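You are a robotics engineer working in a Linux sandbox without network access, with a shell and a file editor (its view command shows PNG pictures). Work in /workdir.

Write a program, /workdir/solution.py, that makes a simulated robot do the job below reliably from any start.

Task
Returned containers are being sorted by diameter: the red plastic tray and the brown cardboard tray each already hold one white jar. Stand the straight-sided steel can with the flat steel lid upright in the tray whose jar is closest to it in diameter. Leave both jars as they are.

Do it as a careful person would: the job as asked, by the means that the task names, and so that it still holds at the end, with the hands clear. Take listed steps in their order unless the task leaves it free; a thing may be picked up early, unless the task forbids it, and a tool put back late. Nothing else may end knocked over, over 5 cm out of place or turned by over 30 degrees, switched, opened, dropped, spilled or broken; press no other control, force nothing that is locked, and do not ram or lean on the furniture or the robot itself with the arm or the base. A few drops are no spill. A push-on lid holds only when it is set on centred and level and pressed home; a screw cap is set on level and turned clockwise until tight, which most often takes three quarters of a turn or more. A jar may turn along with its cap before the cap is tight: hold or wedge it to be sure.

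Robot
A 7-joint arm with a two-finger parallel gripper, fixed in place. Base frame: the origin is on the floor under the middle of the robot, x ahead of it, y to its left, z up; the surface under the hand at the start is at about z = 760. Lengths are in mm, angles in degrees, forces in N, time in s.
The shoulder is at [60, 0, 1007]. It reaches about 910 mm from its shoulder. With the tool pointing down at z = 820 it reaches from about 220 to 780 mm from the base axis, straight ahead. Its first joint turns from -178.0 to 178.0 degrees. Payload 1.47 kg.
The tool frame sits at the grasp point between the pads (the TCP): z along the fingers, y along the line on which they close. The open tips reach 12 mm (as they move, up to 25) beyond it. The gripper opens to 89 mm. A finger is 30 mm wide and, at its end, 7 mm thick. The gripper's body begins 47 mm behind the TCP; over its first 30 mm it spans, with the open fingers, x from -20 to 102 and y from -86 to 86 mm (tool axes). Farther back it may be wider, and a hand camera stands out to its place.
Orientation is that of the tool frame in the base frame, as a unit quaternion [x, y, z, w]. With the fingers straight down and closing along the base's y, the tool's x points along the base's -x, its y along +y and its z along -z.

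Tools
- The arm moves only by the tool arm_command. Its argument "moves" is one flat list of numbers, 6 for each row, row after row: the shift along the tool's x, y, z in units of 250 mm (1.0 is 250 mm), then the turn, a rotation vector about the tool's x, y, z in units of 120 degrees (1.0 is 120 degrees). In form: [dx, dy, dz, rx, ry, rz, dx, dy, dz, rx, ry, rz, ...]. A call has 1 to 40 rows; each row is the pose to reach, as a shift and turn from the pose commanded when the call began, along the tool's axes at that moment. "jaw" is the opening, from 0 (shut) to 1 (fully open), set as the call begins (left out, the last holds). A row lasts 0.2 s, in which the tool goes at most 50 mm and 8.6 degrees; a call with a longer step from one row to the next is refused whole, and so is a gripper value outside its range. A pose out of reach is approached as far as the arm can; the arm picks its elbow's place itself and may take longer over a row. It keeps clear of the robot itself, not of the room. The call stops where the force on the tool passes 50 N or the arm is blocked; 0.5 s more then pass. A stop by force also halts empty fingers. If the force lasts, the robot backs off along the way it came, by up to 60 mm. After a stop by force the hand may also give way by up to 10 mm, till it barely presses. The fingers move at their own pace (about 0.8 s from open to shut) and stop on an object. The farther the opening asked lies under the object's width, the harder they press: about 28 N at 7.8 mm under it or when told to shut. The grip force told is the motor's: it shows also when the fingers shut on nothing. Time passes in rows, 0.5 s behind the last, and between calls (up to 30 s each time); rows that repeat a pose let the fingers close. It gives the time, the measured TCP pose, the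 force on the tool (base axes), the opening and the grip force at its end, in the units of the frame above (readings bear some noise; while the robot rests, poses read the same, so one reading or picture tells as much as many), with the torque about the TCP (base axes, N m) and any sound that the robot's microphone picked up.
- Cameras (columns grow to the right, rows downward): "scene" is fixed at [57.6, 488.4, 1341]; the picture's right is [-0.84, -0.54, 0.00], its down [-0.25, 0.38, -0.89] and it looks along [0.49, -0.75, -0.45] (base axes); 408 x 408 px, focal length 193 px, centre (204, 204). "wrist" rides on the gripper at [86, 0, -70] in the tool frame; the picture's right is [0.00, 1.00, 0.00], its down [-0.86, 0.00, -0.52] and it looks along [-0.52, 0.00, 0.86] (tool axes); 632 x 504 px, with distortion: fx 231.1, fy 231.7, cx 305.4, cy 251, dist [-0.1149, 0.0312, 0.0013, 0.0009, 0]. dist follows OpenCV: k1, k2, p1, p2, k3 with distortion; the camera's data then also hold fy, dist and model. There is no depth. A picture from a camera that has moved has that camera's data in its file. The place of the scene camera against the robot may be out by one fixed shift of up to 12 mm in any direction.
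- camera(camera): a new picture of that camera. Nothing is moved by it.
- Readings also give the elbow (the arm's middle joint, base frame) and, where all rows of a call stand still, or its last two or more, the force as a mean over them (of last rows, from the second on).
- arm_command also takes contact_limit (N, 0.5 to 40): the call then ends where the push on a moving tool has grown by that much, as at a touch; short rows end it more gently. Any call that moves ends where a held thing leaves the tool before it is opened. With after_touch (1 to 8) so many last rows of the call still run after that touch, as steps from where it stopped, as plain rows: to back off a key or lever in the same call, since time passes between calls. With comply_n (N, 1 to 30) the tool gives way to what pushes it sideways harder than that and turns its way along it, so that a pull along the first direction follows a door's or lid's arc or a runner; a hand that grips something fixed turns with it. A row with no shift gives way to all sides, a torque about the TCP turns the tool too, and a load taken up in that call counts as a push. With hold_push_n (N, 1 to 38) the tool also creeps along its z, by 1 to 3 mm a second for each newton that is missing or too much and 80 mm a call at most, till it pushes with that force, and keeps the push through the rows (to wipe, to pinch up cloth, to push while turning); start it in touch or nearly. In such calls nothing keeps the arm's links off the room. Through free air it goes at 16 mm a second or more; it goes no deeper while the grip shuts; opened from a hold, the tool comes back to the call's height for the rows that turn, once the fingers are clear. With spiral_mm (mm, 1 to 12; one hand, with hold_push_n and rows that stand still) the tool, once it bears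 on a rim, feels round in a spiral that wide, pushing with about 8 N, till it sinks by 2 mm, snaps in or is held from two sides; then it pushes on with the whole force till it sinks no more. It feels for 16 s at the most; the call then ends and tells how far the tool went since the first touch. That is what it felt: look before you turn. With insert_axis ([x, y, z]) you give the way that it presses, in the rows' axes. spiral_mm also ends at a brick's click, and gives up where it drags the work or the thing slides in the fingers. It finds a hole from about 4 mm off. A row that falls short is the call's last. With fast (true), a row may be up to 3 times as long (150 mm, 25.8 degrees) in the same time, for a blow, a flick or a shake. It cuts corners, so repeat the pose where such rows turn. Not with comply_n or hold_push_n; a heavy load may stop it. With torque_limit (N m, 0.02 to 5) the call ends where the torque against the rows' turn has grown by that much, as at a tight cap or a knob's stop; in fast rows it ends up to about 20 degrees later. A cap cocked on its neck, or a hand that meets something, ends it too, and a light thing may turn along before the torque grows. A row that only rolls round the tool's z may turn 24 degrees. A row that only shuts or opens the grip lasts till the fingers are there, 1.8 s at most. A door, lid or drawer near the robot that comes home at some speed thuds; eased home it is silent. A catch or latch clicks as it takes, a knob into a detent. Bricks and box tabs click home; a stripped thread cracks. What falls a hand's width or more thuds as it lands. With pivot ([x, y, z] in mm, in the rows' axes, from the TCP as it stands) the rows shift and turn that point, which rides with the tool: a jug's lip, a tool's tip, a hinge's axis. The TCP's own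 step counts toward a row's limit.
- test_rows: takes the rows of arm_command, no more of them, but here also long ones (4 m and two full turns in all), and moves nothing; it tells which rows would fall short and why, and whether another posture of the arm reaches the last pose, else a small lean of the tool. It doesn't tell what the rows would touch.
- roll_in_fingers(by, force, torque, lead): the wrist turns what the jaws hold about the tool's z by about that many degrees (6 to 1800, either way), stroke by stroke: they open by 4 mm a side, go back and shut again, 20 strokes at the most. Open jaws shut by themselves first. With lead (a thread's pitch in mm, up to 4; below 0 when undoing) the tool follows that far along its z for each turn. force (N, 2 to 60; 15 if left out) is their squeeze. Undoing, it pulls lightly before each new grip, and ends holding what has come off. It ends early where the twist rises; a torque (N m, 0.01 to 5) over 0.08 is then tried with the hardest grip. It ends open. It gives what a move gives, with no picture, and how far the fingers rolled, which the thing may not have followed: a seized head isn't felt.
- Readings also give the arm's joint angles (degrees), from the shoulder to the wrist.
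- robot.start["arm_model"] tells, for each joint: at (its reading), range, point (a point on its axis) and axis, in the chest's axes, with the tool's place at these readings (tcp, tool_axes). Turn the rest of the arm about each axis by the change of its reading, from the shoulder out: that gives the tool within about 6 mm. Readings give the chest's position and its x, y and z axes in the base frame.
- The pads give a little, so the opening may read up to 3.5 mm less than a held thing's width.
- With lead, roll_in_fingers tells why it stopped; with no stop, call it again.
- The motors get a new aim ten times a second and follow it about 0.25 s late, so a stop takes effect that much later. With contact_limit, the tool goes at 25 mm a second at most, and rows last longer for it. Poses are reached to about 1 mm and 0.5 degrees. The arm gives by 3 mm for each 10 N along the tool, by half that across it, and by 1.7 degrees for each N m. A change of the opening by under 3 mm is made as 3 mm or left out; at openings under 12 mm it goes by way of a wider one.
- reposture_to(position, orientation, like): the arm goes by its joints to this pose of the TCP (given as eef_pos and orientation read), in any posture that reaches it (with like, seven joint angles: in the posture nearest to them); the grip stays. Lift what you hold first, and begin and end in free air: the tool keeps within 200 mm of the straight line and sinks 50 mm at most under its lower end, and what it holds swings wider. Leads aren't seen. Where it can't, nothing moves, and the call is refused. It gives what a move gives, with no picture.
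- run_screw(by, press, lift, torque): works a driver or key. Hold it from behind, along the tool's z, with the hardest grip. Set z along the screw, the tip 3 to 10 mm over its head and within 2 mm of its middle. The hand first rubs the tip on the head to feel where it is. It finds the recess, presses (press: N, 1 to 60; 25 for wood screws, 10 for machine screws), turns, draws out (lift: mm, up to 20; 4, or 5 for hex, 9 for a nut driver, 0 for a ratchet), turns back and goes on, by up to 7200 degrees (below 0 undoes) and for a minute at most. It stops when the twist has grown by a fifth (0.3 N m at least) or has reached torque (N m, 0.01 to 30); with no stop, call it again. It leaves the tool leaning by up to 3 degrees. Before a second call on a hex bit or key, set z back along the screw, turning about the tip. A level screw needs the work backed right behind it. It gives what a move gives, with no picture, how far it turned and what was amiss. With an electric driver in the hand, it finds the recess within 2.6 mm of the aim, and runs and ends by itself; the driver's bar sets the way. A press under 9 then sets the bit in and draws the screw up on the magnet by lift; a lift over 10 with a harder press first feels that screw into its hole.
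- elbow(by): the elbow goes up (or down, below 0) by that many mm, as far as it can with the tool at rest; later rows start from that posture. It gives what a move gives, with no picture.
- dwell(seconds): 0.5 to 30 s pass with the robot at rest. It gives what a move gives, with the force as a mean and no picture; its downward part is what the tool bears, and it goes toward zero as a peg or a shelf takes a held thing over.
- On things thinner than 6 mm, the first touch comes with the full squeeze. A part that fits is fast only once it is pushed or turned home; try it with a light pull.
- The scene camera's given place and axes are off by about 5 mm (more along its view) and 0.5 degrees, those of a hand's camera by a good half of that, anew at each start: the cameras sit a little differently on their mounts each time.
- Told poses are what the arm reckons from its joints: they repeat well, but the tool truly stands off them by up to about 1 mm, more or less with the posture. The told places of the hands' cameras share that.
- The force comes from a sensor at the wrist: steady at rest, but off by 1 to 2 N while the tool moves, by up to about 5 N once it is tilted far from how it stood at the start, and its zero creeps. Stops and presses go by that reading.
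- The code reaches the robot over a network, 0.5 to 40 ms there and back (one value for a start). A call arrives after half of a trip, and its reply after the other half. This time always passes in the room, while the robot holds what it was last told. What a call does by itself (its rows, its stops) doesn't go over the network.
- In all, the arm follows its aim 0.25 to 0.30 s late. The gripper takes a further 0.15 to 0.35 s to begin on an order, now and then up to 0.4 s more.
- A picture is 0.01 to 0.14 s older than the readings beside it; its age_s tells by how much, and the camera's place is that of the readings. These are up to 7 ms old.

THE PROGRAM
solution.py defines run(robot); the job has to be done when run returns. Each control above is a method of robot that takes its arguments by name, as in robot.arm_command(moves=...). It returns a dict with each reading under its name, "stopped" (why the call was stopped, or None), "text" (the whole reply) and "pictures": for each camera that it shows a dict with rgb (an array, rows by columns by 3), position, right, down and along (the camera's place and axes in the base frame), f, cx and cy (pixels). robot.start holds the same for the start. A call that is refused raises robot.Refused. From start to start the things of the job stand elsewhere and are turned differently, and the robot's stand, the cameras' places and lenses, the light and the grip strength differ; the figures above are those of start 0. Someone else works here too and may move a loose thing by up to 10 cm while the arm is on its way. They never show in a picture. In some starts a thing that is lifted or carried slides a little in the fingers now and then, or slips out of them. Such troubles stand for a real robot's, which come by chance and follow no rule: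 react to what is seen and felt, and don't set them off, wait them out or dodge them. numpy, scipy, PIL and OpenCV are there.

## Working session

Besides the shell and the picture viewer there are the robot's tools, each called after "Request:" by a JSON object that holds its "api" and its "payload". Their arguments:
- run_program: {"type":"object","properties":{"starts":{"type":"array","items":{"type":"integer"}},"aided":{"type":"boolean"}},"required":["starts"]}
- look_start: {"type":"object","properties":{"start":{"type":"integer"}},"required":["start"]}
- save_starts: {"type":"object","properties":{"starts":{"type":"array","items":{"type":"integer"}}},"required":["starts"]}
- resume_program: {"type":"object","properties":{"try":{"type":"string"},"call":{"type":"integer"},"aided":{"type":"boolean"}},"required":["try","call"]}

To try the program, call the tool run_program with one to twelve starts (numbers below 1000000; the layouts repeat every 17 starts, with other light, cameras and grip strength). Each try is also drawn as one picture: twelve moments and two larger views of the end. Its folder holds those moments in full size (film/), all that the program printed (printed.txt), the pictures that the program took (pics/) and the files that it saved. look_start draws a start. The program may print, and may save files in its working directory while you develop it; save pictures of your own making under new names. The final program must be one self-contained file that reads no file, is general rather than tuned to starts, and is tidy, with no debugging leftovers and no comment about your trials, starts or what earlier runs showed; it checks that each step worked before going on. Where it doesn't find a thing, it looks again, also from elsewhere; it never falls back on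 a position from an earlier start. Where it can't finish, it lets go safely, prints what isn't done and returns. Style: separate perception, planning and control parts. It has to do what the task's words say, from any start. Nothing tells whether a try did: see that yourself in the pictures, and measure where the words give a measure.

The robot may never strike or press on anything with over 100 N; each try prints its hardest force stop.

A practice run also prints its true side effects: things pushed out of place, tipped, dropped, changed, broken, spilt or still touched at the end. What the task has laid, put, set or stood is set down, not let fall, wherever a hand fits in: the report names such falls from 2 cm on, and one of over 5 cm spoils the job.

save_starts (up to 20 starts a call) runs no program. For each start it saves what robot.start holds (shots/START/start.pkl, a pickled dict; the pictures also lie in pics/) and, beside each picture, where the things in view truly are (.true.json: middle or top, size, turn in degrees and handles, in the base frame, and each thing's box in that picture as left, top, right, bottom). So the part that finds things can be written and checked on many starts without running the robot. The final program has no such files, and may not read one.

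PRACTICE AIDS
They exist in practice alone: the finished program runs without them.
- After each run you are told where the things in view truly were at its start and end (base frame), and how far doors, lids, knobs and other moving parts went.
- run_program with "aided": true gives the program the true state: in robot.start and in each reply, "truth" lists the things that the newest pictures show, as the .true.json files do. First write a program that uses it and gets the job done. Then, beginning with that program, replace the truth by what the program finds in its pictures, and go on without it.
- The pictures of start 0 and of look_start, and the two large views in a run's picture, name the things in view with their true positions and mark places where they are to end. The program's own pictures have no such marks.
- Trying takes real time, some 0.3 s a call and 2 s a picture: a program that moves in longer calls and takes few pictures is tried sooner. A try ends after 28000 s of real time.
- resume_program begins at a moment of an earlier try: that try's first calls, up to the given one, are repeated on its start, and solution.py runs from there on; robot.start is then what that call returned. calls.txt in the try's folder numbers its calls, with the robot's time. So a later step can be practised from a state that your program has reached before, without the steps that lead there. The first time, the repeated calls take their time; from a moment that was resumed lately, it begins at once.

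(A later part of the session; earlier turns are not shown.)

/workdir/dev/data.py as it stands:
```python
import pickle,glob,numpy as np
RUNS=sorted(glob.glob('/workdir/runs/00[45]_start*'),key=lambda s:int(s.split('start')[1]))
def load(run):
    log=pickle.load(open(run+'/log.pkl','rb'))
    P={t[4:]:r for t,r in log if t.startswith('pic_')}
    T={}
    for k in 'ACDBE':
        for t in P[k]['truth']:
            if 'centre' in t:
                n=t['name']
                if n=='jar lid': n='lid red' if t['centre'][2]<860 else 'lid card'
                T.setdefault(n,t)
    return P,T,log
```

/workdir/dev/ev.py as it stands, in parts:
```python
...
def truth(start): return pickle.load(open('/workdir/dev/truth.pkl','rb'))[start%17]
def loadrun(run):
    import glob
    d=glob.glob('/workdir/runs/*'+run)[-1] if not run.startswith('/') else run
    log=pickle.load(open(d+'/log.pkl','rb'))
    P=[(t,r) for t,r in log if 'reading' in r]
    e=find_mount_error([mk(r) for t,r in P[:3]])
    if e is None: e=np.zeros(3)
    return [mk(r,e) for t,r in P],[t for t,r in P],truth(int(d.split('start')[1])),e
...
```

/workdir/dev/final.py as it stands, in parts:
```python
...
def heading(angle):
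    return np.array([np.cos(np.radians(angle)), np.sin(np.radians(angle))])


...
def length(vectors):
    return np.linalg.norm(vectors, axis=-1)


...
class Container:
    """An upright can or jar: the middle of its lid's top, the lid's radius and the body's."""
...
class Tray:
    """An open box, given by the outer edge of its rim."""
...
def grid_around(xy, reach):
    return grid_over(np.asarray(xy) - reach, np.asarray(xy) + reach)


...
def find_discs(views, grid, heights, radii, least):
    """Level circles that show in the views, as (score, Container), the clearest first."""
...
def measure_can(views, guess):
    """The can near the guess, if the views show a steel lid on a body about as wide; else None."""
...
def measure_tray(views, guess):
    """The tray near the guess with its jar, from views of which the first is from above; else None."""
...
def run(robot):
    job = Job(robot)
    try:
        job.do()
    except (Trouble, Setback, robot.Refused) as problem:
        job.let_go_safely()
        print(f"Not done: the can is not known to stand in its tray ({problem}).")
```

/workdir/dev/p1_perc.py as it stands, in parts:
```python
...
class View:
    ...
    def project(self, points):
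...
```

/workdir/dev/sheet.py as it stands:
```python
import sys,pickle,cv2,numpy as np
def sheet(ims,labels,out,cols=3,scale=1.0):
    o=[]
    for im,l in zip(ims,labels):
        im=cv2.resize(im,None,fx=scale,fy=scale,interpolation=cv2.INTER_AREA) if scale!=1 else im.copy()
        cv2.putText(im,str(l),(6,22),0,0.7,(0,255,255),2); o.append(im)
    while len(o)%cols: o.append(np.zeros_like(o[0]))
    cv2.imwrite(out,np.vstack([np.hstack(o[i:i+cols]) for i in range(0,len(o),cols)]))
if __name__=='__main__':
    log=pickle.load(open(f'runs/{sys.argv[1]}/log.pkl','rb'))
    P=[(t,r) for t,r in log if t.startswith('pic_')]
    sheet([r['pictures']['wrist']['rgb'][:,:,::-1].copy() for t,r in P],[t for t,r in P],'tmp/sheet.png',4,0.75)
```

```bash
cd /workdir/dev; cat p4_job.py; cat devlog.py; cat ev.py; cat show.py; ls /workdir /workdir/runs
```

```text
# ----------------------------------------------------------------------- job

SURVEY_Z = 1220.0
FIRST_SURVEY = ((420.0, 120.0), (420.0, -110.0), (690.0, 20.0))
WIDER_SURVEY = ((600.0, -260.0), (780.0, 0.0), (600.0, 260.0), (340.0, 260.0), (340.0, 0.0))
ATTEMPTS = 7


class Job:
    def __init__(self, robot):
        self.arm = Arm(robot)
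        self.trays = {}
        self.can = None
        self.room_at = None
        self.grip = None
        self.taken_from = None

    def do(self):
        views = self.first_look()
        problem = None
        for _ in range(ATTEMPTS):
            try:
                for name in TRAY_HUES:
                    self.trays[name] = self.find_tray(name, views)
                self.find_can(views)
                name = choose_tray(self.trays.values(), self.can).name
                if not stands_in(self.can, self.trays[name]):
                    self.pick(self.trays[name])
                    self.deliver(name)
                    self.check_result(name)
                self.arm.rise_to(CLEAR_Z)
                jars = ", ".join(f"{2 * t.jar.radius:.0f} mm in the {t.name}" for t in self.trays.values())
                print(f"Done: the can ({2 * self.can.radius:.0f} mm) stands in the {name}; jars: {jars}.")
                return
            except Setback as setback:
                problem = setback
                print(f"Looking again: {setback}.")
                self.let_go_safely()
                views = None
        raise Trouble(problem)

    # finding things

    def survey(self, places):
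        return [self.arm.look_from([x, y, SURVEY_Z], [x, y, TABLE_Z]) for x, y in places]

    def surveys(self, views):
        """Overviews of the table, as they are needed: those at hand, new ones, then from elsewhere."""
        if views is not None:
            yield views
        yield self.survey(FIRST_SURVEY)
        yield self.survey(WIDER_SURVEY)

    def first_look(self):
        """Survey the table, and learn from these pictures how the camera sits on the hand."""
        arm = self.arm
        arm.open_jaw()
        x, y = FIRST_SURVEY[0]
        arm.reposture(plan_view(arm.reach, np.array([x, y, SURVEY_Z]), np.array([x, y, TABLE_Z])))
        views = []
        for places in (FIRST_SURVEY, WIDER_SURVEY):
            views += self.survey(places)
            error = find_mount_error(views)
            if error is not None:
                arm.mount_error = error
                break
        for view in views:
            view.remount(arm.mount_error)
        return views

    def find_tray(self, name, views):
        known = self.trays.get(name)
        if known is not None:
            middle = at_height(known.xy, known.rim_z)
            tray = track_tray(self.arm.look_from(middle + 320 * UP, middle), known)
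            if tray is not None:
                return tray
        for overview in self.surveys(views):
            for swing, guess in zip((0, 35), guess_trays(overview, name)):
                tray = measure_tray(self.arm.look_round(at_height(guess.xy, guess.rim_z), 290, swing), guess)
                if tray is not None:
                    return tray
        raise Setback(f"the {name} with its jar is not found")

    def find_can(self, views):
        if self.can is not None and self.inspect_can(self.can):
            return
        for overview in self.surveys(views):
            if any(self.inspect_can(guess) for guess in guess_cans(overview)[:2]):
                return
        raise Setback("the can is not found standing")

    def inspect_can(self, guess):
        """Measure the can from close by; gives the views, or None if it does not stand near the guess."""
        views = self.arm.look_round(guess.top, 230)
        can = measure_can(views, guess)
        if can is None:
            return None
        self.can, self.room_at = can, clutter_map(views, can)
        return views

    # moving the can

    def pick(self, tray):
        arm = self.arm
        grasp = plan_pick(arm.reach, self.can, tray, list(self.trays.values()), self.room_at)
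        if grasp is None:
            raise Trouble(f"there is no clear way to take the can to a free spot in the {tray.name}")
        arm.travel(grasp.at(z=self.can.top[2] + 120))
        grasp = grasp.at(self.confirm_can())
        if arm.move(grasp.at(z=self.can.top[2] + 45), step=25):
            raise Setback("the hand met something over the can")
        grasp = grasp.at(self.confirm_can())
        if not arm.is_at(grasp.at(z=arm.tcp[2]), within=1.5):
            arm.move(grasp.at(z=arm.tcp[2]))
        if arm.move(grasp, step=8, contact_limit=6) or not arm.is_at(grasp):
            raise Setback("the fingers did not get round the lid")
        arm.set_jaw(0.0)
        if not self.holding():
            raise Setback("the fingers did not close on the lid")
        self.grip = Grip(grasp.lean, 0.0, self.can.top[2] - arm.tcp[2])
        self.taken_from = arm.pose

    def confirm_can(self):
        """The place of the can under the hand, from a new picture."""
        can = track_lid(self.arm.look(), self.can, 12)
        if can is None:
            raise Setback("the can is no longer under the hand")
        self.can = can
        return can.xy

    def holding(self):
        return abs(self.arm.opening - 2 * self.can.lid_radius) < 10 and self.arm.reading["gripper_force"] > 8

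    def check_hold(self):
        if not self.holding():
            self.can, self.grip = replace(self.can, top=at_height(self.arm.tcp, self.can.top[2])), None
            raise Setback("the can slipped from the fingers")

    def carry_to(self, goal, step=30.0):
        stopped = self.arm.move(goal, step)
        self.check_hold()
        if stopped or not self.arm.is_at(goal, within=6):
            raise Setback("the way with the can was blocked")

    def look_past_can(self):
        """A view with the held can left out; it also tells whether the can has slid in the fingers."""
        view = self.arm.look()
        grip = measure_grip(view, self.can, self.grip)
        if grip is not None and grip.differs_from(self.grip):
            print("The can has slid in the fingers; allowing for it.")
            self.grip = grip
        view.hide_held(self.can, self.grip)
        return view

    def over(self, pose, tray):
        """That pose, with the can upright and high enough to pass over the tray."""
        return replace(pose, lean=self.grip.lean).at(z=carry_height(self.can, tray, self.grip))

    def spot_in(self, tray):
        spot = plan_placing(self.arm.reach, self.can, tray, self.grip)[1]
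        if spot is None:
            raise Setback(f"with this grip there is no free spot in the {tray.name}")
        return spot

    def deliver(self, name):
        """Carry the can to the tray, looking for both again on the way, and stand it on the tray's floor."""
        arm, tray = self.arm, self.trays[name]
        for _ in range(3):
            self.carry_to(self.over(arm.pose, tray), step=25)
            self.carry_to(plan_overlook(arm.reach, tray, self.over(self.spot_in(tray), tray)))
            tray = track_tray(self.look_past_can(), tray)
            if tray is None:
                raise Setback(f"the {name} with its jar is not where it was")
            self.trays[name] = tray
            if self.set_down_in(tray):
                return
        raise Setback(f"the can did not come down on the floor of the {name}")

    def set_down_in(self, tray):
        """Tells whether the can was stood in the tray; if not, it is still held."""
        arm = self.arm
        self.carry_to(self.over(self.spot_in(tray), tray))
        if rim_is_missing(self.look_past_can(), tray):
            return False
        spot = self.spot_in(tray)
        if not arm.is_at(self.over(spot, tray)):
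            self.carry_to(self.over(spot, tray))
        touched = arm.lower_until_touch(spot.raised(-12))
        self.check_hold()
        if not touched or arm.tcp[2] > spot.tcp[2] + 25:
            return False
        self.release()
        return True

    def release(self):
        arm = self.arm
        self.can = replace(self.can, top=arm.tcp + at_height(self.grip.ahead * heading(arm.pose.azimuth), self.grip.above))
        self.grip = None
        arm.open_jaw()
        arm.rise_to(self.can.top[2] + 100, step=20)

    def check_result(self, name):
        views = self.inspect_can(self.can)
        tray = track_tray(views[0], self.trays[name]) if views else None
        if tray is None or not stands_in(self.can, tray):
            raise Setback(f"the can is not seen standing in the {name}, next to the jar")

    def let_go_safely(self):
        """Put the can back where it was taken from, if it is in the hand, and lift the open hand clear."""
        arm = self.arm
        if self.grip is not None and self.holding():
            z = max(carry_height(self.can, tray, self.grip) for tray in self.trays.values())
            back = standing_pose(self.can, self.grip, at_height(self.taken_from.tcp, TABLE_Z), self.taken_from.azimuth)
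            arm.rise_to(z)
            arm.move(back.at(z=z), step=30)
            arm.lower_until_touch(back.raised(-12))
            self.release()
        self.grip = None
        arm.open_jaw()
        arm.rise_to(CLEAR_Z)


def run(robot):
    job = Job(robot)
    try:
        job.do()
    except (Trouble, Setback, robot.Refused) as problem:
        job.let_go_safely()
        print(f"Not done: the can is not known to stand in its tray ({problem}).")


_final_run = run
def run(robot):
    import pickle, sys
    log = []; f = open('dev.txt', 'w')
    class Proxy:
        Refused = robot.Refused; start = robot.start; last = robot.start
        def __getattr__(s, name):
            def call(**kw):
                st = []; fr = sys._getframe(1)
                while fr and fr.f_code.co_name != 'run': st.append(fr.f_code.co_name); fr = fr.f_back
                tag = '<'.join(n for n in st if n not in ('_send', '<genexpr>', 'do', 'transfer'))
                if 'HOOK' in globals(): kw = HOOK(s, robot, name, tag, kw) or kw
                r = getattr(robot, name)(**kw)
                if name == 'camera':
                    r['reading'] = s.last; log.append((tag, r)); print('PIC', sum('reading' in x for _, x in log) - 1, tag, file=f, flush=True)
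                else:
                    s.last = r; log.append((tag, r))
                    print(tag, r['t'], r['eef_pos'], [round(a) for a in r['joint angles']], 'F', r['ft_force'], 'w', r['gripper_width'], r['gripper_force'], r['stopped'], [l for l in r['text'].split('\n') if 'sound' in l or 'heard' in l], file=f, flush=True)
                return r
            return call
    try: _final_run(Proxy())
    finally: pickle.dump(log, open('log.pkl', 'wb'))
import time
from final import *
from data import *
np.set_printoptions(precision=1,suppress=True,linewidth=190)
def mk(r,e=np.zeros(3)):
    rd=r['reading']; return View(r['pictures']['wrist'],np.array(rd['eef_pos']),Rotation.from_quat(rd['orientation']).as_matrix(),rd['gripper_width'],e)
def views(P):
    e=find_mount_error([mk(P[k]) for k in 'ACD'])
    return {k:mk(P[k],e) for k in P},e
def truth(start): return pickle.load(open('/workdir/dev/truth.pkl','rb'))[start%17]
def loadrun(run):
    import glob
    d=glob.glob('/workdir/runs/*'+run)[-1] if not run.startswith('/') else run
    log=pickle.load(open(d+'/log.pkl','rb'))
    P=[(t,r) for t,r in log if 'reading' in r]
    e=find_mount_error([mk(r) for t,r in P[:3]])
    if e is None: e=np.zeros(3)
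    return [mk(r,e) for t,r in P],[t for t,r in P],truth(int(d.split('start')[1])),e
def crop(v,p,half=70,scale=3,stretch=True):
    c=v.project(np.array(p,float)).astype(int)
    im=cv2.copyMakeBorder(v.picture['rgb'],half,half,half,half,cv2.BORDER_CONSTANT)
    c=np.clip(c,0,[631,503])
    im=im[c[1]:c[1]+2*half,c[0]:c[0]+2*half,::-1]
    return cv2.resize(im,None,fx=scale,fy=scale,interpolation=cv2.INTER_CUBIC)
import sys,pickle,numpy as np
from sheet import sheet
log=pickle.load(open(f'/workdir/runs/{sys.argv[1]}/log.pkl','rb'))
P=[(t,r) for t,r in log if 'reading' in r]
idx=eval(sys.argv[2]) if len(sys.argv)>2 else range(len(P))
idx=[i for i in idx if i<len(P)]
sheet([P[i][1]['pictures']['wrist']['rgb'][:,:,::-1].copy() for i in idx],idx,'/workdir/tmp/sheet.png',int(sys.argv[3]) if len(sys.argv)>3 else 5,float(sys.argv[4]) if len(sys.argv)>4 else 0.5)
/workdir:
__pycache__
dev
pics
runs
shots
solution.py
start0
tmp

/workdir/runs:
002_start3
003_start3
004_start0
004_start1
004_start2
004_start3
004_start4
004_start5
004_start6
004_start7
004_start8
005_start26
005_start27
005_start28
005_start29
005_start30
005_start31
005_start32
005_start33
006_start100
006_start114
007_start105
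007_start107
007_start111
007_start112
007_start115
007_start116
008_start201
008_start202
008_start203
008_start204
008_start205
008_start206
008_start207
008_start208
008_start209
008_start210
008_start211
008_start212
009_start1013
009_start130555
009_start20777
009_start271828
009_start314159
009_start48123
009_start500013
009_start5234
009_start654321
009_start77001
009_start808080
009_start999331
```

```bash
cd /workdir/dev; cat t9.py; cat t7.py; cat /workdir/runs/009_start1013/dev.txt | cut -c1-170 | head -80; python3 -c "
from ev import *
print(truth(3))"
```

```text
from ev import *
from multiprocessing import Pool
R=Reach(pickle.load(open('../shots/0/start.pkl','rb')))
def one(i):
    T=truth(i); c=lambda n:np.array(T[n]['centre'][:2]); out=f'{i} '
    red=Tray('r',c('reject tray'),T['reject tray']['yaw'],np.array([121,129.]),820,Container(np.r_[c('trim jar'),861],39,45))
    for d in [(0,0),(100,0),(-100,0),(0,100),(0,-60),(60,0)]:
        tray=Tray('c',c('card tray')+d,T['card tray']['yaw'],np.array([79,129.]),860,Container(np.r_[c('reagent jar')+d,881],32,36))
        can=Container(np.r_[c('spare wash pot'),873],39.5,36,113)
        g=plan_pick(R,can,tray,[tray,red],lambda p:np.full(len(p),99)); out+=f' T{d}:{None if g is None else g.lean}'
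    tray=Tray('c',c('card tray'),T['card tray']['yaw'],np.array([79,129.]),860,Container(np.r_[c('reagent jar'),881],32,36))
    for xy in [(235,0),(235,100),(240,200),(250,-60),(260,30)]:
        can=Container(np.r_[xy,873.],39.5,36,113)
        g=plan_pick(R,can,tray,[tray,red],lambda p:np.full(len(p),99)); out+=f' C{xy}:{None if g is None else (g.lean,round(g.azimuth))}'
    return out
if __name__=='__main__':
    for o in Pool(2).map(one,[0,1,3,9,10,12,13]): print(o)
from ev import *
import final,glob,sys
from multiprocessing import Pool
def one(run):
    V,tags,T,e=loadrun(run); out=[]
    c=np.array(T['pot lid']['centre'])+[0,0,7]
    for i in [i for i,t in enumerate(tags) if 'pick' in t]:
        if 'inspect' in tags[i-1]: can=measure_can([V[j] for j in (i-2,i-3,i-1)],Container(c,39))
        d=find_discs([V[i]],grid_around(can.xy,18+39),[can.top[2]],[can.lid_radius],least=0.05)[:2]
        final.LASTFIT=0; f=fit_lid([V[i]],replace(can,top=d[0][1].top),'xy')
        out.append(f"{run.split('start')[1]:>6} {i} sl {V[i].slant(c):.0f} dz {can.top[2]-c[2]:.1f} s {d[0][0]:.2f} q {final.LASTFIT:.2f} {None if f is None else f.xy-c[:2]}")
    return out
if __name__=='__main__':
    for o in Pool(2).map(one,sorted(glob.glob('/workdir/runs/'+sys.argv[1]+'_start*'))): print(' | '.join(o))
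rise_to<reposture<first_look 0.8 [445.9, 200.7, 1059.9] [51, -9, -21, 111, -3, 78, -150] F [0.1, 0.7, -0.1] w 88.8 0.1 None []
reposture<first_look 4.5 [358.4, 99.1, 1130.3] [18, -43, 0, 131, 0, 78, 0] F [0.4, 0.1, -0.2] w 88.8 0.0 None []
move<travel<look_from<survey<first_look 5.2 [357.9, 99.6, 1130.4] [18, -43, 0, 131, 0, 78, 0] F [0.0, 0.3, -0.1] w 88.8 0.1 None []
PIC 0 look<look_from<survey<first_look
move<travel<look_from<survey<first_look 8.1 [395.4, -82.2, 1116.2] [-14, -46, 9, 140, -15, 62, 44] F [-0.4, -0.4, -0.6] w 88.8 0.0 None []
PIC 1 look<look_from<survey<first_look
move<travel<look_from<survey<first_look 10.3 [652.5, 19.6, 1114.2] [0, 0, 2, 106, 0, 44, 0] F [0.1, 0.3, -0.2] w 88.8 0.1 None []
PIC 2 look<look_from<survey<first_look
move<travel<look_from<look_round<find_tray 15.0 [263.4, -288.9, 1059.8] [-34, -26, -17, 125, -7, 80, 79] F [0.2, -0.1, 0.1] w 88.8 0.1 None []
PIC 3 look<look_from<look_round<find_tray
move<travel<look_from<look_round<find_tray 16.9 [333.1, -188.8, 1024.9] [-26, -35, 9, 144, -28, 68, 92] F [-0.1, 0.2, -0.3] w 88.8 0.1 None []
PIC 4 look<look_from<look_round<find_tray
move<travel<look_from<look_round<find_tray 22.1 [378.9, -155.4, 1060.4] [27, -34, -40, 124, -20, 84, -52] F [0.4, 0.2, -0.1] w 88.8 0.1 None []
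PIC 5 look<look_from<look_round<find_tray
move<travel<look_from<look_round<find_tray 26.4 [721.7, -90.9, 1041.3] [23, 34, -47, 72, 28, 69, -14] F [-0.2, 0.3, 0.4] w 88.8 0.1 None []
PIC 6 look<look_from<look_round<find_tray
move<travel<look_from<look_round<find_tray 28.2 [732.1, 70.4, 1025.4] [44, 24, -44, 96, 27, 37, -17] F [0.3, 0.6, -0.5] w 88.8 0.0 None []
PIC 7 look<look_from<look_round<find_tray
move<travel<look_from<look_round<find_tray 30.1 [690.1, 223.7, 1039.4] [45, 32, -37, 72, 21, 68, -11] F [0.3, 0.4, -0.4] w 88.8 0.0 None []
PIC 8 look<look_from<look_round<find_tray
move<travel<look_from<look_round<inspect_can<find_can 36.8 [256.7, -208.3, 986.7] [11, -82, -67, 143, -24, 80, -70] F [0.6, 0.4, 0.5] w 88.8 0.1 None []
keep_elbow_up<travel<look_from<look_round<inspect_can<find_can 38.9 [257.5, -208.4, 986.8] [-59, -23, -16, 142, 32, 86, -128] F [0.2, 0.1, -0.1] w 88.8 0.0 None []
PIC 9 look<look_from<look_round<inspect_can<find_can
move<travel<look_from<look_round<inspect_can<find_can 43.7 [289.9, -29.5, 995.3] [-63, -105, 48, 156, 40, 93, 28] F [0.0, 0.2, -0.4] w 88.8 0.1 None []
keep_elbow_up<travel<look_from<look_round<inspect_can<find_can 44.6 [289.9, -29.7, 995.3] [-63, -105, 48, 156, 40, 93, 28] F [-0.2, 0.1, -0.4] w 88.8 0.0 None []
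PIC 10 look<look_from<look_round<inspect_can<find_can
move<travel<look_from<look_round<inspect_can<find_can 49.7 [312.4, -14.8, 1030.6] [-73, -69, 38, 140, 37, 101, -123] F [0.1, 0.2, 0.0] w 88.8 0.1 None []
keep_elbow_up<travel<look_from<look_round<inspect_can<find_can 50.6 [312.4, -14.8, 1030.6] [-73, -69, 38, 140, 37, 101, -123] F [0.1, 0.1, 0.0] w 88.8 0.0 None []
PIC 11 look<look_from<look_round<inspect_can<find_can
move<travel<pick 57.1 [324.4, -70.1, 989.9] [-111, -100, 43, 142, 55, 121, 5] F [-0.1, 0.3, 0.2] w 88.8 0.1 None []
keep_elbow_up<travel<pick 58.5 [324.0, -70.5, 989.4] [-74, -65, 43, 146, 36, 86, 33] F [-0.3, 0.6, 0.0] w 88.8 0.0 None []
PIC 12 look<confirm_can<pick
move<pick 59.8 [323.8, -68.1, 915.1] [-70, -64, 52, 156, 44, 76, 34] F [0.3, 0.4, -0.4] w 88.8 0.1 None []
PIC 13 look<confirm_can<pick
move<pick 63.2 [323.7, -68.6, 848.5] [-71, -60, 64, 162, 54, 65, 32] F [0.1, 0.5, 0.0] w 88.8 0.0 None []
set_jaw<pick 65.1 [323.7, -68.5, 848.8] [-71, -60, 64, 162, 54, 65, 32] F [0.0, 0.6, 0.1] w 78.4 23.2 None []
move<carry_to<deliver 67.1 [323.3, -68.4, 1000.1] [-74, -64, 42, 145, 34, 88, 34] F [0.0, 0.4, -3.0] w 78.4 22.5 None []
move<carry_to<deliver 70.4 [710.4, 69.9, 1069.3] [-151, -48, 122, 45, 40, 96, -14] F [-0.1, 0.6, -2.8] w 78.4 22.9 None []
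PIC 14 look<look_past_can<deliver
move<carry_to<set_down_in<deliver 71.9 [744.7, 66.7, 1000.6] [-153, -55, 124, 44, 44, 90, -15] F [0.3, 0.3, -1.7] w 78.4 22.9 None []
PIC 15 look<look_past_can<set_down_in<deliver
move<lower_until_touch<set_down_in<deliver 79.1 [745.6, 67.5, 852.4] [-145, -59, 126, 66, 48, 70, -21] F [0.4, 0.4, -1.8] w 78.4 22.6 stopped in row 32: the force on the 
move<lower_until_touch<set_down_in<deliver 80.2 [745.2, 67.4, 852.4] [-145, -59, 126, 67, 48, 70, -21] F [0.2, 0.1, -1.9] w 78.4 22.0 stopped in row 3: the force on the t
set_jaw<open_jaw<release<set_down_in<deliver 81.3 [745.3, 67.5, 852.6] [-144, -59, 126, 67, 48, 70, -21] F [0.0, 0.4, -0.1] w 88.8 0.1 None []
rise_to<release<set_down_in<deliver 83.3 [744.7, 67.0, 972.9] [-149, -55, 122, 52, 45, 86, -16] F [0.1, 0.4, -0.3] w 88.8 0.1 None []
move<travel<look_from<look_round<inspect_can<check_result 86.1 [700.7, 5.6, 1034.1] [-152, -53, 111, 49, 49, 100, 48] F [-0.1, 0.1, -0.1] w 88.8 0.1 None []
PIC 16 look<look_from<look_round<inspect_can<check_result
move<travel<look_from<look_round<inspect_can<check_result 89.2 [682.3, 61.6, 997.6] [-111, -26, 109, 110, 44, 36, -29] F [0.1, 0.6, 0.1] w 88.8 0.0 None []
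PIC 17 look<look_from<look_round<inspect_can<check_result
move<travel<look_from<look_round<inspect_can<check_result 92.3 [688.2, 117.7, 1033.7] [-146, -45, 130, 52, 33, 94, -80] F [-0.1, 0.1, 0.2] w 88.8 0.0 None []
PIC 18 look<look_from<look_round<inspect_can<check_result
{'spare wash pot': {'name': 'spare wash pot', 'centre': [329.0, 116.0, 815.0], 'size': [72.0, 72.0, 110.0], 'yaw': -72.0, 'tilt': 0, 'foot_top_z': [760.0, 870.0]}, 'pot lid': {'name': 'pot lid', 'centre': [329.0, 116.0, 866.0], 'size': [80.0, 78.0, 14.0], 'yaw': -72.0, 'tilt': 0, 'foot_top_z': [859.0, 873.0]}, 'lid red': {'name': 'jar lid', 'centre': [390.0, -200.0, 853.0], 'size': [79.0, 77.0, 17.0], 'yaw': 90.0, 'tilt': 0, 'foot_top_z': [844.0, 861.0]}, 'trim jar': {'name': 'trim jar', 'centre': [390.0, -200.0, 810.0], 'size': [90.0, 90.0, 92.0], 'yaw': 90.0, 'tilt': 0, 'foot_top_z': [764.0, 856.0]}, 'webbing bundle': {'name': 'webbing bundle', 'centre': [629.0, -180.0, 864.0], 'size': [199.0, 60.0, 40.0], 'yaw': 92.0, 'tilt': 0, 'foot_top_z': [844.0, 884.0]}, 'reject tray': {'name': 'reject tray', 'centre': [390.0, -200.0, 790.0], 'size': [244.0, 224.0, 60.0], 'yaw': 90.0, 'tilt': 0, 'foot_top_z': [760.0, 820.0]}, 'taped weight': {'name': 'taped weight', 'centre': [400.0, 380.0, 844.0], 'size': [108.0, 105.0, 136.0], 'yaw': 143.0, 'tilt': 0, 'foot_top_z': [776.0, 912.0]}, 'lid card': {'name': 'jar lid', 'centre': [768.0, 120.0, 873.0], 'size': [65.0, 63.0, 17.0], 'yaw': -104.0, 'tilt': 0, 'foot_top_z': [864.0, 881.0]}, 'sample crate': {'name': 'sample crate', 'centre': [740.0, -180.0, 822.0], 'size': [284.0, 404.0, 125.0], 'yaw': 90.0, 'tilt': 0, 'foot_top_z': [760.0, 885.0]}, 'reagent jar': {'name': 'reagent jar', 'centre': [768.0, 120.0, 820.0], 'size': [72.0, 72.0, 112.0], 'yaw': -104.0, 'tilt':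 0, 'foot_top_z': [764.0, 876.0]}, 'card tray': {'name': 'card tray', 'centre': [837.0, 108.0, 810.0], 'size': [160.0, 260.0, 100.0], 'yaw': -104.0, 'tilt': 0, 'foot_top_z': [760.0, 860.0]}, 'glass sheet': {'name': 'glass sheet', 'centre': [740.0, 390.0, 764.0], 'size': [300.0, 240.0, 8.0], 'yaw': 92.0, 'tilt': 0, 'foot_top_z': [760.0, 768.0]}}
```

```bash
cd /workdir/dev; cat > t10.py <<'EOF'
from ev import *
import final,glob,sys,copy
from multiprocessing import Pool
def shifted(v,d):
    w=copy.copy(v); w.origin=v.origin+np.r_[d,0]; return w
def one(run):
    V,tags,T,e=loadrun(run); out=[]
    rng=np.random.default_rng(int(run.split('start')[1]))
    c=lambda n:np.array(T[n]['centre'])
    it=[i for i,t in enumerate(tags) if 'find_tray' in t and 'look_round' in t][:6]
    ic=[i for i,t in enumerate(tags) if 'find_can' in t and 'look_round' in t][-3:]
    for k in range(3):
        d=rng.uniform(10,100)*heading(rng.uniform(0,360)); which=rng.choice([0,2])
        def mkv(ii):
            vs=[V[i] for i in ii]; vs[which]=shifted(vs[which],d); return [vs[1],vs[0],vs[2]]
        s=f"{run.split('start')[1]:>6} d{length(d):.0f} v{which}"
        for name,tn,jn,ii in (('red tray','reject tray','trim jar',it[:3]),('cardboard tray','card tray','reagent jar',it[3:])):
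            t=measure_tray(mkv(ii),Tray(name,c(tn)[:2],0,np.ones(2),840))
            s+=' | '+('None' if t is None else f"dxy {length(t.xy-c(tn)[:2]):.0f} rim {t.rim_z:.0f} {2*t.half} jar {length(t.jar.xy-c(jn)[:2]):.0f} z{t.jar.top[2]:.0f} D{2*t.jar.radius:.0f}")
        can=measure_can(mkv(ic),Container(c('pot lid'),39))
        s+=' | '+('None' if can is None else f"{length(can.xy-c('pot lid')[:2]):.0f} z{can.top[2]:.0f} L{2*can.lid_radius:.0f} D{2*can.radius:.0f}")
        out.append(s)
    return out
if __name__=='__main__':
    for o in Pool(2).imap(one,sorted(glob.glob('/workdir/runs/'+sys.argv[1]+'_start*'))): print('\n'.join(o),flush=True)
EOF
time OMP_NUM_THREADS=1 python3 t10.py 008
```

```text
   201 d99 v2 | dxy 1 rim 816 [243.4 262.6] jar 0 z859 D92 | dxy 1 rim 858 [159.3 259.2] jar 1 z882 D73 | 1 z875 L77 D70
   201 d63 v0 | dxy 1 rim 812 [247.1 265.7] jar 2 z857 D93 | dxy 2 rim 861 [157.9 257.6] jar 1 z883 D73 | 1 z870 L79 D74
   201 d57 v2 | dxy 1 rim 816 [243.6 262.7] jar 1 z859 D92 | dxy 1 rim 858 [159.3 259.3] jar 2 z881 D73 | 1 z877 L77 D69
   202 d41 v0 | dxy 6 rim 828 [245.3 235.6] jar 1 z859 D91 | dxy 2 rim 855 [263.4 162.5] jar 2 z881 D74 | 2 z873 L77 D67
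   202 d72 v2 | dxy 3 rim 816 [263.5 245. ] jar 2 z857 D93 | dxy 2 rim 859 [259.6 159.6] jar 3 z876 D74 | 3 z872 L78 D76
   202 d50 v0 | dxy 2 rim 822 [258.2 239.9] jar 1 z860 D91 | dxy 2 rim 855 [263.3 162.5] jar 2 z881 D73 | 2 z873 L77 D67
   203 d80 v2 | dxy 1 rim 817 [242.5 261.5] jar 0 z858 D92 | dxy 1 rim 859 [158.1 258.3] jar 6 z866 D66 | 1 z870 L79 D76
   203 d31 v0 | dxy 0 rim 815 [244.9 262.8] jar 1 z858 D92 | dxy 1 rim 862 [156.7 256.2] jar 1 z883 D72 | 1 z872 L78 D71
   203 d88 v2 | dxy 1 rim 817 [242.4 261.5] jar 0 z859 D92 | dxy 1 rim 859 [158.1 258.3] jar 1 z881 D73 | 1 z871 L78 D76
   204 d58 v0 | None | dxy 1 rim 863 [156.2 255.4] jar 1 z884 D72 | 1 z875 L77 D75
   204 d30 v2 | dxy 1 rim 819 [261.1 240.8] jar 0 z861 D92 | dxy 0 rim 856 [160.6 261.3] jar 1 z877 D73 | 0 z871 L79 D76
   204 d28 v0 | None | dxy 1 rim 863 [156.2 255.3] jar 1 z884 D72 | 1 z877 L77 D65
   205 d92 v0 | None | dxy 1 rim 864 [156.4 256. ] jar 1 z885 D72 | 1 z877 L77 D65
   205 d27 v2 | None | dxy 6 rim 844 [178.2 274.2] jar 2 z881 D73 | 1 z870 L79 D77
   205 d22 v2 | dxy 11 rim 819 [264.2 260.9] jar 1 z860 D91 | dxy 2 rim 858 [159.9 261.1] jar 2 z881 D73 | 1 z870 L79 D77
   206 d88 v0 | dxy 1 rim 818 [242.6 260.6] jar 0 z862 D91 | dxy 1 rim 862 [156.5 256.1] jar 1 z882 D73 | 0 z874 L77 D75
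   206 d39 v2 | dxy 1 rim 815 [243.6 262.6] jar 1 z860 D92 | dxy 1 rim 859 [158.3 257.9] jar 1 z881 D73 | 1 z872 L78 D75
   206 d20 v0 | dxy 5 rim 837 [228.7 245.2] jar 0 z862 D91 | None | 10 z859 L81 D79
   207 d35 v2 | dxy 2 rim 813 [245.7 265.9] jar 1 z856 D92 | dxy 3 rim 870 [145.7 248.9] jar 3 z864 D76 | 2 z871 L80 D78
   207 d62 v2 | None | dxy 0 rim 860 [157.5 258.1] jar 4 z859 D78 | 2 z871 L79 D75
   207 d53 v0 | dxy 2 rim 817 [243.8 262.7] jar 2 z861 D90 | None | 1 z876 L78 D71
   208 d96 v2 | dxy 2 rim 815 [262.7 243.7] jar 1 z861 D92 | dxy 1 rim 856 [160.3 260.3] jar 1 z879 D74 | 1 z872 L79 D74
   208 d59 v0 | None | dxy 1 rim 858 [158.9 257.8] jar 1 z883 D73 | 0 z875 L77 D72
   208 d81 v2 | dxy 2 rim 815 [262.7 243.8] jar 1 z858 D93 | dxy 1 rim 856 [160.3 260.2] jar 1 z879 D74 | 1 z873 L78 D73
   209 d36 v0 | dxy 0 rim 818 [242.2 260.4] jar 1 z861 D91 | dxy 1 rim 857 [260.1 159.7] jar 1 z879 D73 | 1 z873 L78 D70
   209 d11 v2 | dxy 4 rim 808 [250.2 267.9] jar 4 z852 D93 | dxy 1 rim 855 [261.3 160.8] jar 0 z879 D73 | 0 z873 L78 D76
   209 d77 v0 | dxy 1 rim 822 [239.2 255.1] jar 1 z861 D91 | dxy 1 rim 857 [260.2 159.7] jar 0 z882 D73 | 1 z873 L78 D73
   210 d75 v2 | None | dxy 1 rim 860 [157.8 256.4] jar 1 z882 D73 | 1 z869 L78 D74
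   210 d66 v0 | dxy 3 rim 822 [256.9 239.4] jar 1 z865 D91 | dxy 1 rim 859 [158.3 257.2] jar 0 z880 D74 | 0 z875 L76 D72
   210 d61 v2 | dxy 2 rim 820 [258.  240.3] jar 1 z865 D92 | dxy 1 rim 860 [157.7 256.4] jar 1 z882 D73 | 68 z888 L73 D68
   211 d50 v2 | dxy 3 rim 816 [262.6 244.7] jar 1 z863 D93 | dxy 1 rim 859 [159.2 259.4] jar 2 z880 D74 | 1 z874 L78 D74
   211 d68 v0 | dxy 3 rim 821 [258.  241.1] jar 1 z864 D91 | dxy 1 rim 860 [158.1 258.2] jar 2 z882 D74 | 1 z873 L78 D66
   211 d100 v2 | dxy 3 rim 816 [262.6 244.6] jar 1 z864 D93 | dxy 1 rim 859 [159.2 259.4] jar 2 z881 D74 | 1 z875 L77 D75
   212 d62 v0 | None | dxy 1 rim 860 [257.8 157.7] jar 1 z882 D73 | 0 z874 L77 D75
   212 d81 v0 | None | dxy 1 rim 860 [257.8 157.7] jar 1 z882 D73 | 0 z874 L78 D72
   212 d23 v0 | dxy 0 rim 814 [263.6 243.5] jar 1 z859 D91 | dxy 1 rim 859 [258.6 158.3] jar 1 z883 D73 | 0 z874 L77 D73
real	1m35.990s
user	3m3.503s
sys	0m2.646s
```

```bash
cd /workdir/dev; cat > t11.py <<'EOF'
from ev import *
import final,glob,sys,copy
from multiprocessing import Pool
def shifted(v,d):
    w=copy.copy(v); w.origin=v.origin+np.r_[d,0]; return w
def sc(v,c):
    d=find_discs([v],grid_around(c.xy,c.lid_radius+14),[c.top[2]],[c.lid_radius],least=0.0)
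    d=[(s,x) for s,x in d if length(x.xy-c.xy)<7]
    return d[0][0] if d else 0
def one(run):
    V,tags,T,e=loadrun(run); out=[]
    rng=np.random.default_rng(int(run.split('start')[1]))
    c=lambda n:np.array(T[n]['centre'])
    it=[i for i,t in enumerate(tags) if 'find_tray' in t and 'look_round' in t][:6]
    ic=[i for i,t in enumerate(tags) if 'find_can' in t and 'look_round' in t][-3:]
    ie=[i for i,t in enumerate(tags) if 'check_result' in t][-3:]
    s=f"{run.split('start')[1]:>6}"
    things=[]
    for name,tn,jn,ii in (('red tray','reject tray','trim jar',it[:3]),('cardboard tray','card tray','reagent jar',it[3:])):
        vs=[V[ii[1]],V[ii[0]],V[ii[2]]]; t=measure_tray(vs,Tray(name,c(tn)[:2],0,np.ones(2),840)); things.append((vs,t and t.jar))
    vs=[V[ic[1]],V[ic[0]],V[ic[2]]]; things.append((vs,measure_can(vs,Container(c('pot lid'),39))))
    vs=[V[ie[1]],V[ie[0]],V[ie[2]]]; things.append((vs,measure_can(vs,Container(c('card tray'),39))))
    for vs,x in things:
        if x is None: s+=' | None'; continue
        s+=' | '+' '.join(f'{sc(v,x):.2f}' for v in vs)+' ('+' '.join(f'{sc(shifted(v,rng.uniform(12,100)*heading(rng.uniform(0,360))),x):.2f}' for v in vs[1:])+')'
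    return [s]
if __name__=='__main__':
    for o in Pool(2).imap(one,sorted(glob.glob('/workdir/runs/'+sys.argv[1]+'_start*'))): print('\n'.join(o),flush=True)
EOF
time OMP_NUM_THREADS=1 python3 t11.py '00[89]'
```

```text
   201 | 0.82 0.69 0.69 (0.00 0.00) | 0.60 0.56 0.61 (0.00 0.00) | 0.56 0.47 0.67 (0.00 0.00) | 0.80 0.76 0.79 (0.00 0.00)
   202 | 0.82 0.68 0.69 (0.00 0.00) | 0.49 0.00 0.51 (0.00 0.00) | 0.42 0.39 0.59 (0.00 0.00) | 0.79 0.74 0.78 (0.00 0.00)
   203 | 0.82 0.68 0.67 (0.00 0.00) | 0.55 0.48 0.53 (0.00 0.00) | 0.50 0.46 0.66 (0.00 0.00) | 0.78 0.79 0.80 (0.00 0.00)
   204 | 0.78 0.66 0.66 (0.00 0.00) | 0.52 0.55 0.63 (0.00 0.00) | 0.55 0.56 0.62 (0.00 0.00) | 0.74 0.75 0.79 (0.00 0.00)
   205 | 0.81 0.66 0.66 (0.00 0.00) | 0.57 0.52 0.58 (0.00 0.00) | 0.56 0.57 0.63 (0.00 0.00) | 0.78 0.76 0.74 (0.00 0.00)
   206 | 0.81 0.68 0.67 (0.00 0.00) | 0.58 0.49 0.54 (0.00 0.00) | 0.44 0.55 0.60 (0.00 0.00) | 0.78 0.80 0.79 (0.00 0.00)
   207 | 0.80 0.70 0.68 (0.00 0.00) | 0.61 0.48 0.52 (0.00 0.00) | 0.49 0.61 0.64 (0.00 0.00) | 0.73 0.77 0.75 (0.00 0.00)
   208 | 0.81 0.67 0.70 (0.00 0.00) | 0.56 0.47 0.62 (0.00 0.00) | 0.44 0.53 0.68 (0.00 0.00) | 0.78 0.79 0.82 (0.00 0.00)
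   209 | 0.81 0.69 0.68 (0.00 0.00) | 0.59 0.47 0.61 (0.00 0.00) | 0.55 0.47 0.63 (0.00 0.00) | 0.78 0.76 0.76 (0.00 0.00)
   210 | 0.83 0.65 0.64 (0.00 0.00) | 0.52 0.45 0.45 (0.00 0.00) | 0.36 0.43 0.57 (0.00 0.00) | 0.74 0.76 0.77 (0.00 0.11)
   211 | 0.82 0.66 0.67 (0.00 0.00) | 0.49 0.00 0.49 (0.00 0.00) | 0.41 0.36 0.61 (0.00 0.00) | 0.73 0.74 0.79 (0.00 0.00)
   212 | 0.81 0.72 0.71 (0.00 0.00) | 0.58 0.54 0.63 (0.00 0.00) | 0.49 0.50 0.68 (0.00 0.00) | 0.77 0.77 0.80 (0.00 0.00)
  1013 | 0.82 0.78 0.75 (0.00 0.00) | 0.58 0.52 0.52 (0.00 0.00) | 0.51 0.46 0.73 (0.00 0.00) | 0.81 0.78 0.78 (0.00 0.00)
130555 | 0.80 0.66 0.67 (0.00 0.00) | 0.65 0.44 0.52 (0.00 0.00) | 0.42 0.47 0.53 (0.00 0.00) | 0.73 0.74 0.75 (0.00 0.00)
 20777 | 0.81 0.68 0.66 (0.00 0.00) | 0.61 0.61 0.50 (0.00 0.00) | 0.48 0.55 0.52 (0.00 0.00) | 0.75 0.79 0.74 (0.00 0.00)
271828 | 0.83 0.71 0.73 (0.00 0.00) | 0.64 0.52 0.59 (0.00 0.00) | 0.51 0.49 0.70 (0.00 0.00) | 0.81 0.78 0.83 (0.00 0.00)
314159 | 0.82 0.69 0.69 (0.00 0.00) | 0.56 0.51 0.55 (0.00 0.00) | 0.52 0.45 0.70 (0.00 0.00) | 0.76 0.77 0.80 (0.00 0.00)
 48123 | 0.81 0.68 0.67 (0.00 0.00) | 0.64 0.50 0.53 (0.00 0.00) | 0.38 0.59 0.63 (0.00 0.00) | 0.78 0.77 0.75 (0.00 0.24)
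500013 | 0.81 0.67 0.65 (0.00 0.00) | 0.59 0.50 0.48 (0.00 0.00) | 0.50 0.56 0.55 (0.00 0.00) | 0.77 0.76 0.76 (0.00 0.00)
  5234 | 0.80 0.69 0.68 (0.00 0.00) | 0.60 0.55 0.58 (0.00 0.00) | 0.52 0.61 0.71 (0.00 0.00) | 0.79 0.78 0.79 (0.00 0.00)
654321 | 0.79 0.76 0.71 (0.00 0.00) | 0.47 0.00 0.48 (0.00 0.00) | 0.37 0.42 0.64 (0.00 0.00) | 0.74 0.74 0.79 (0.00 0.00)
 77001 | 0.82 0.65 0.70 (0.00 0.00) | 0.57 0.50 0.64 (0.00 0.00) | 0.53 0.49 0.70 (0.00 0.00) | 0.76 0.74 0.78 (0.00 0.00)
808080 | 0.78 0.74 0.69 (0.00 0.00) | 0.56 0.56 0.58 (0.00 0.00) | 0.56 0.61 0.64 (0.00 0.00) | 0.77 0.74 0.77 (0.00 0.00)
999331 | 0.82 0.80 0.75 (0.00 0.00) | 0.65 0.51 0.44 (0.00 0.00) | 0.55 0.53 0.53 (0.00 0.00) | 0.80 0.78 0.77 (0.00 0.00)
real	1m42.491s
user	3m4.961s
sys	0m4.460s
```

```bash
cd /workdir/dev; python3 - <<'EOF'
from ev import *
from sheet import sheet
ims=[]
for r in ('start202','start211','start654321'):
    V,tags,T,e=loadrun(r)
    for i in (6,7):
        im=V[i].picture['rgb'][:,:,::-1].copy(); im[V[i].open_view==0]//=2
        cv2.circle(im,tuple(V[i].project(np.array(T['lid card']['centre'])).astype(int)),4,(0,0,255),-1); ims.append(im)
sheet(ims,list(range(6)),'/workdir/tmp/sheet.png',3,0.7)
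EOF
```

```text
(no output)
```

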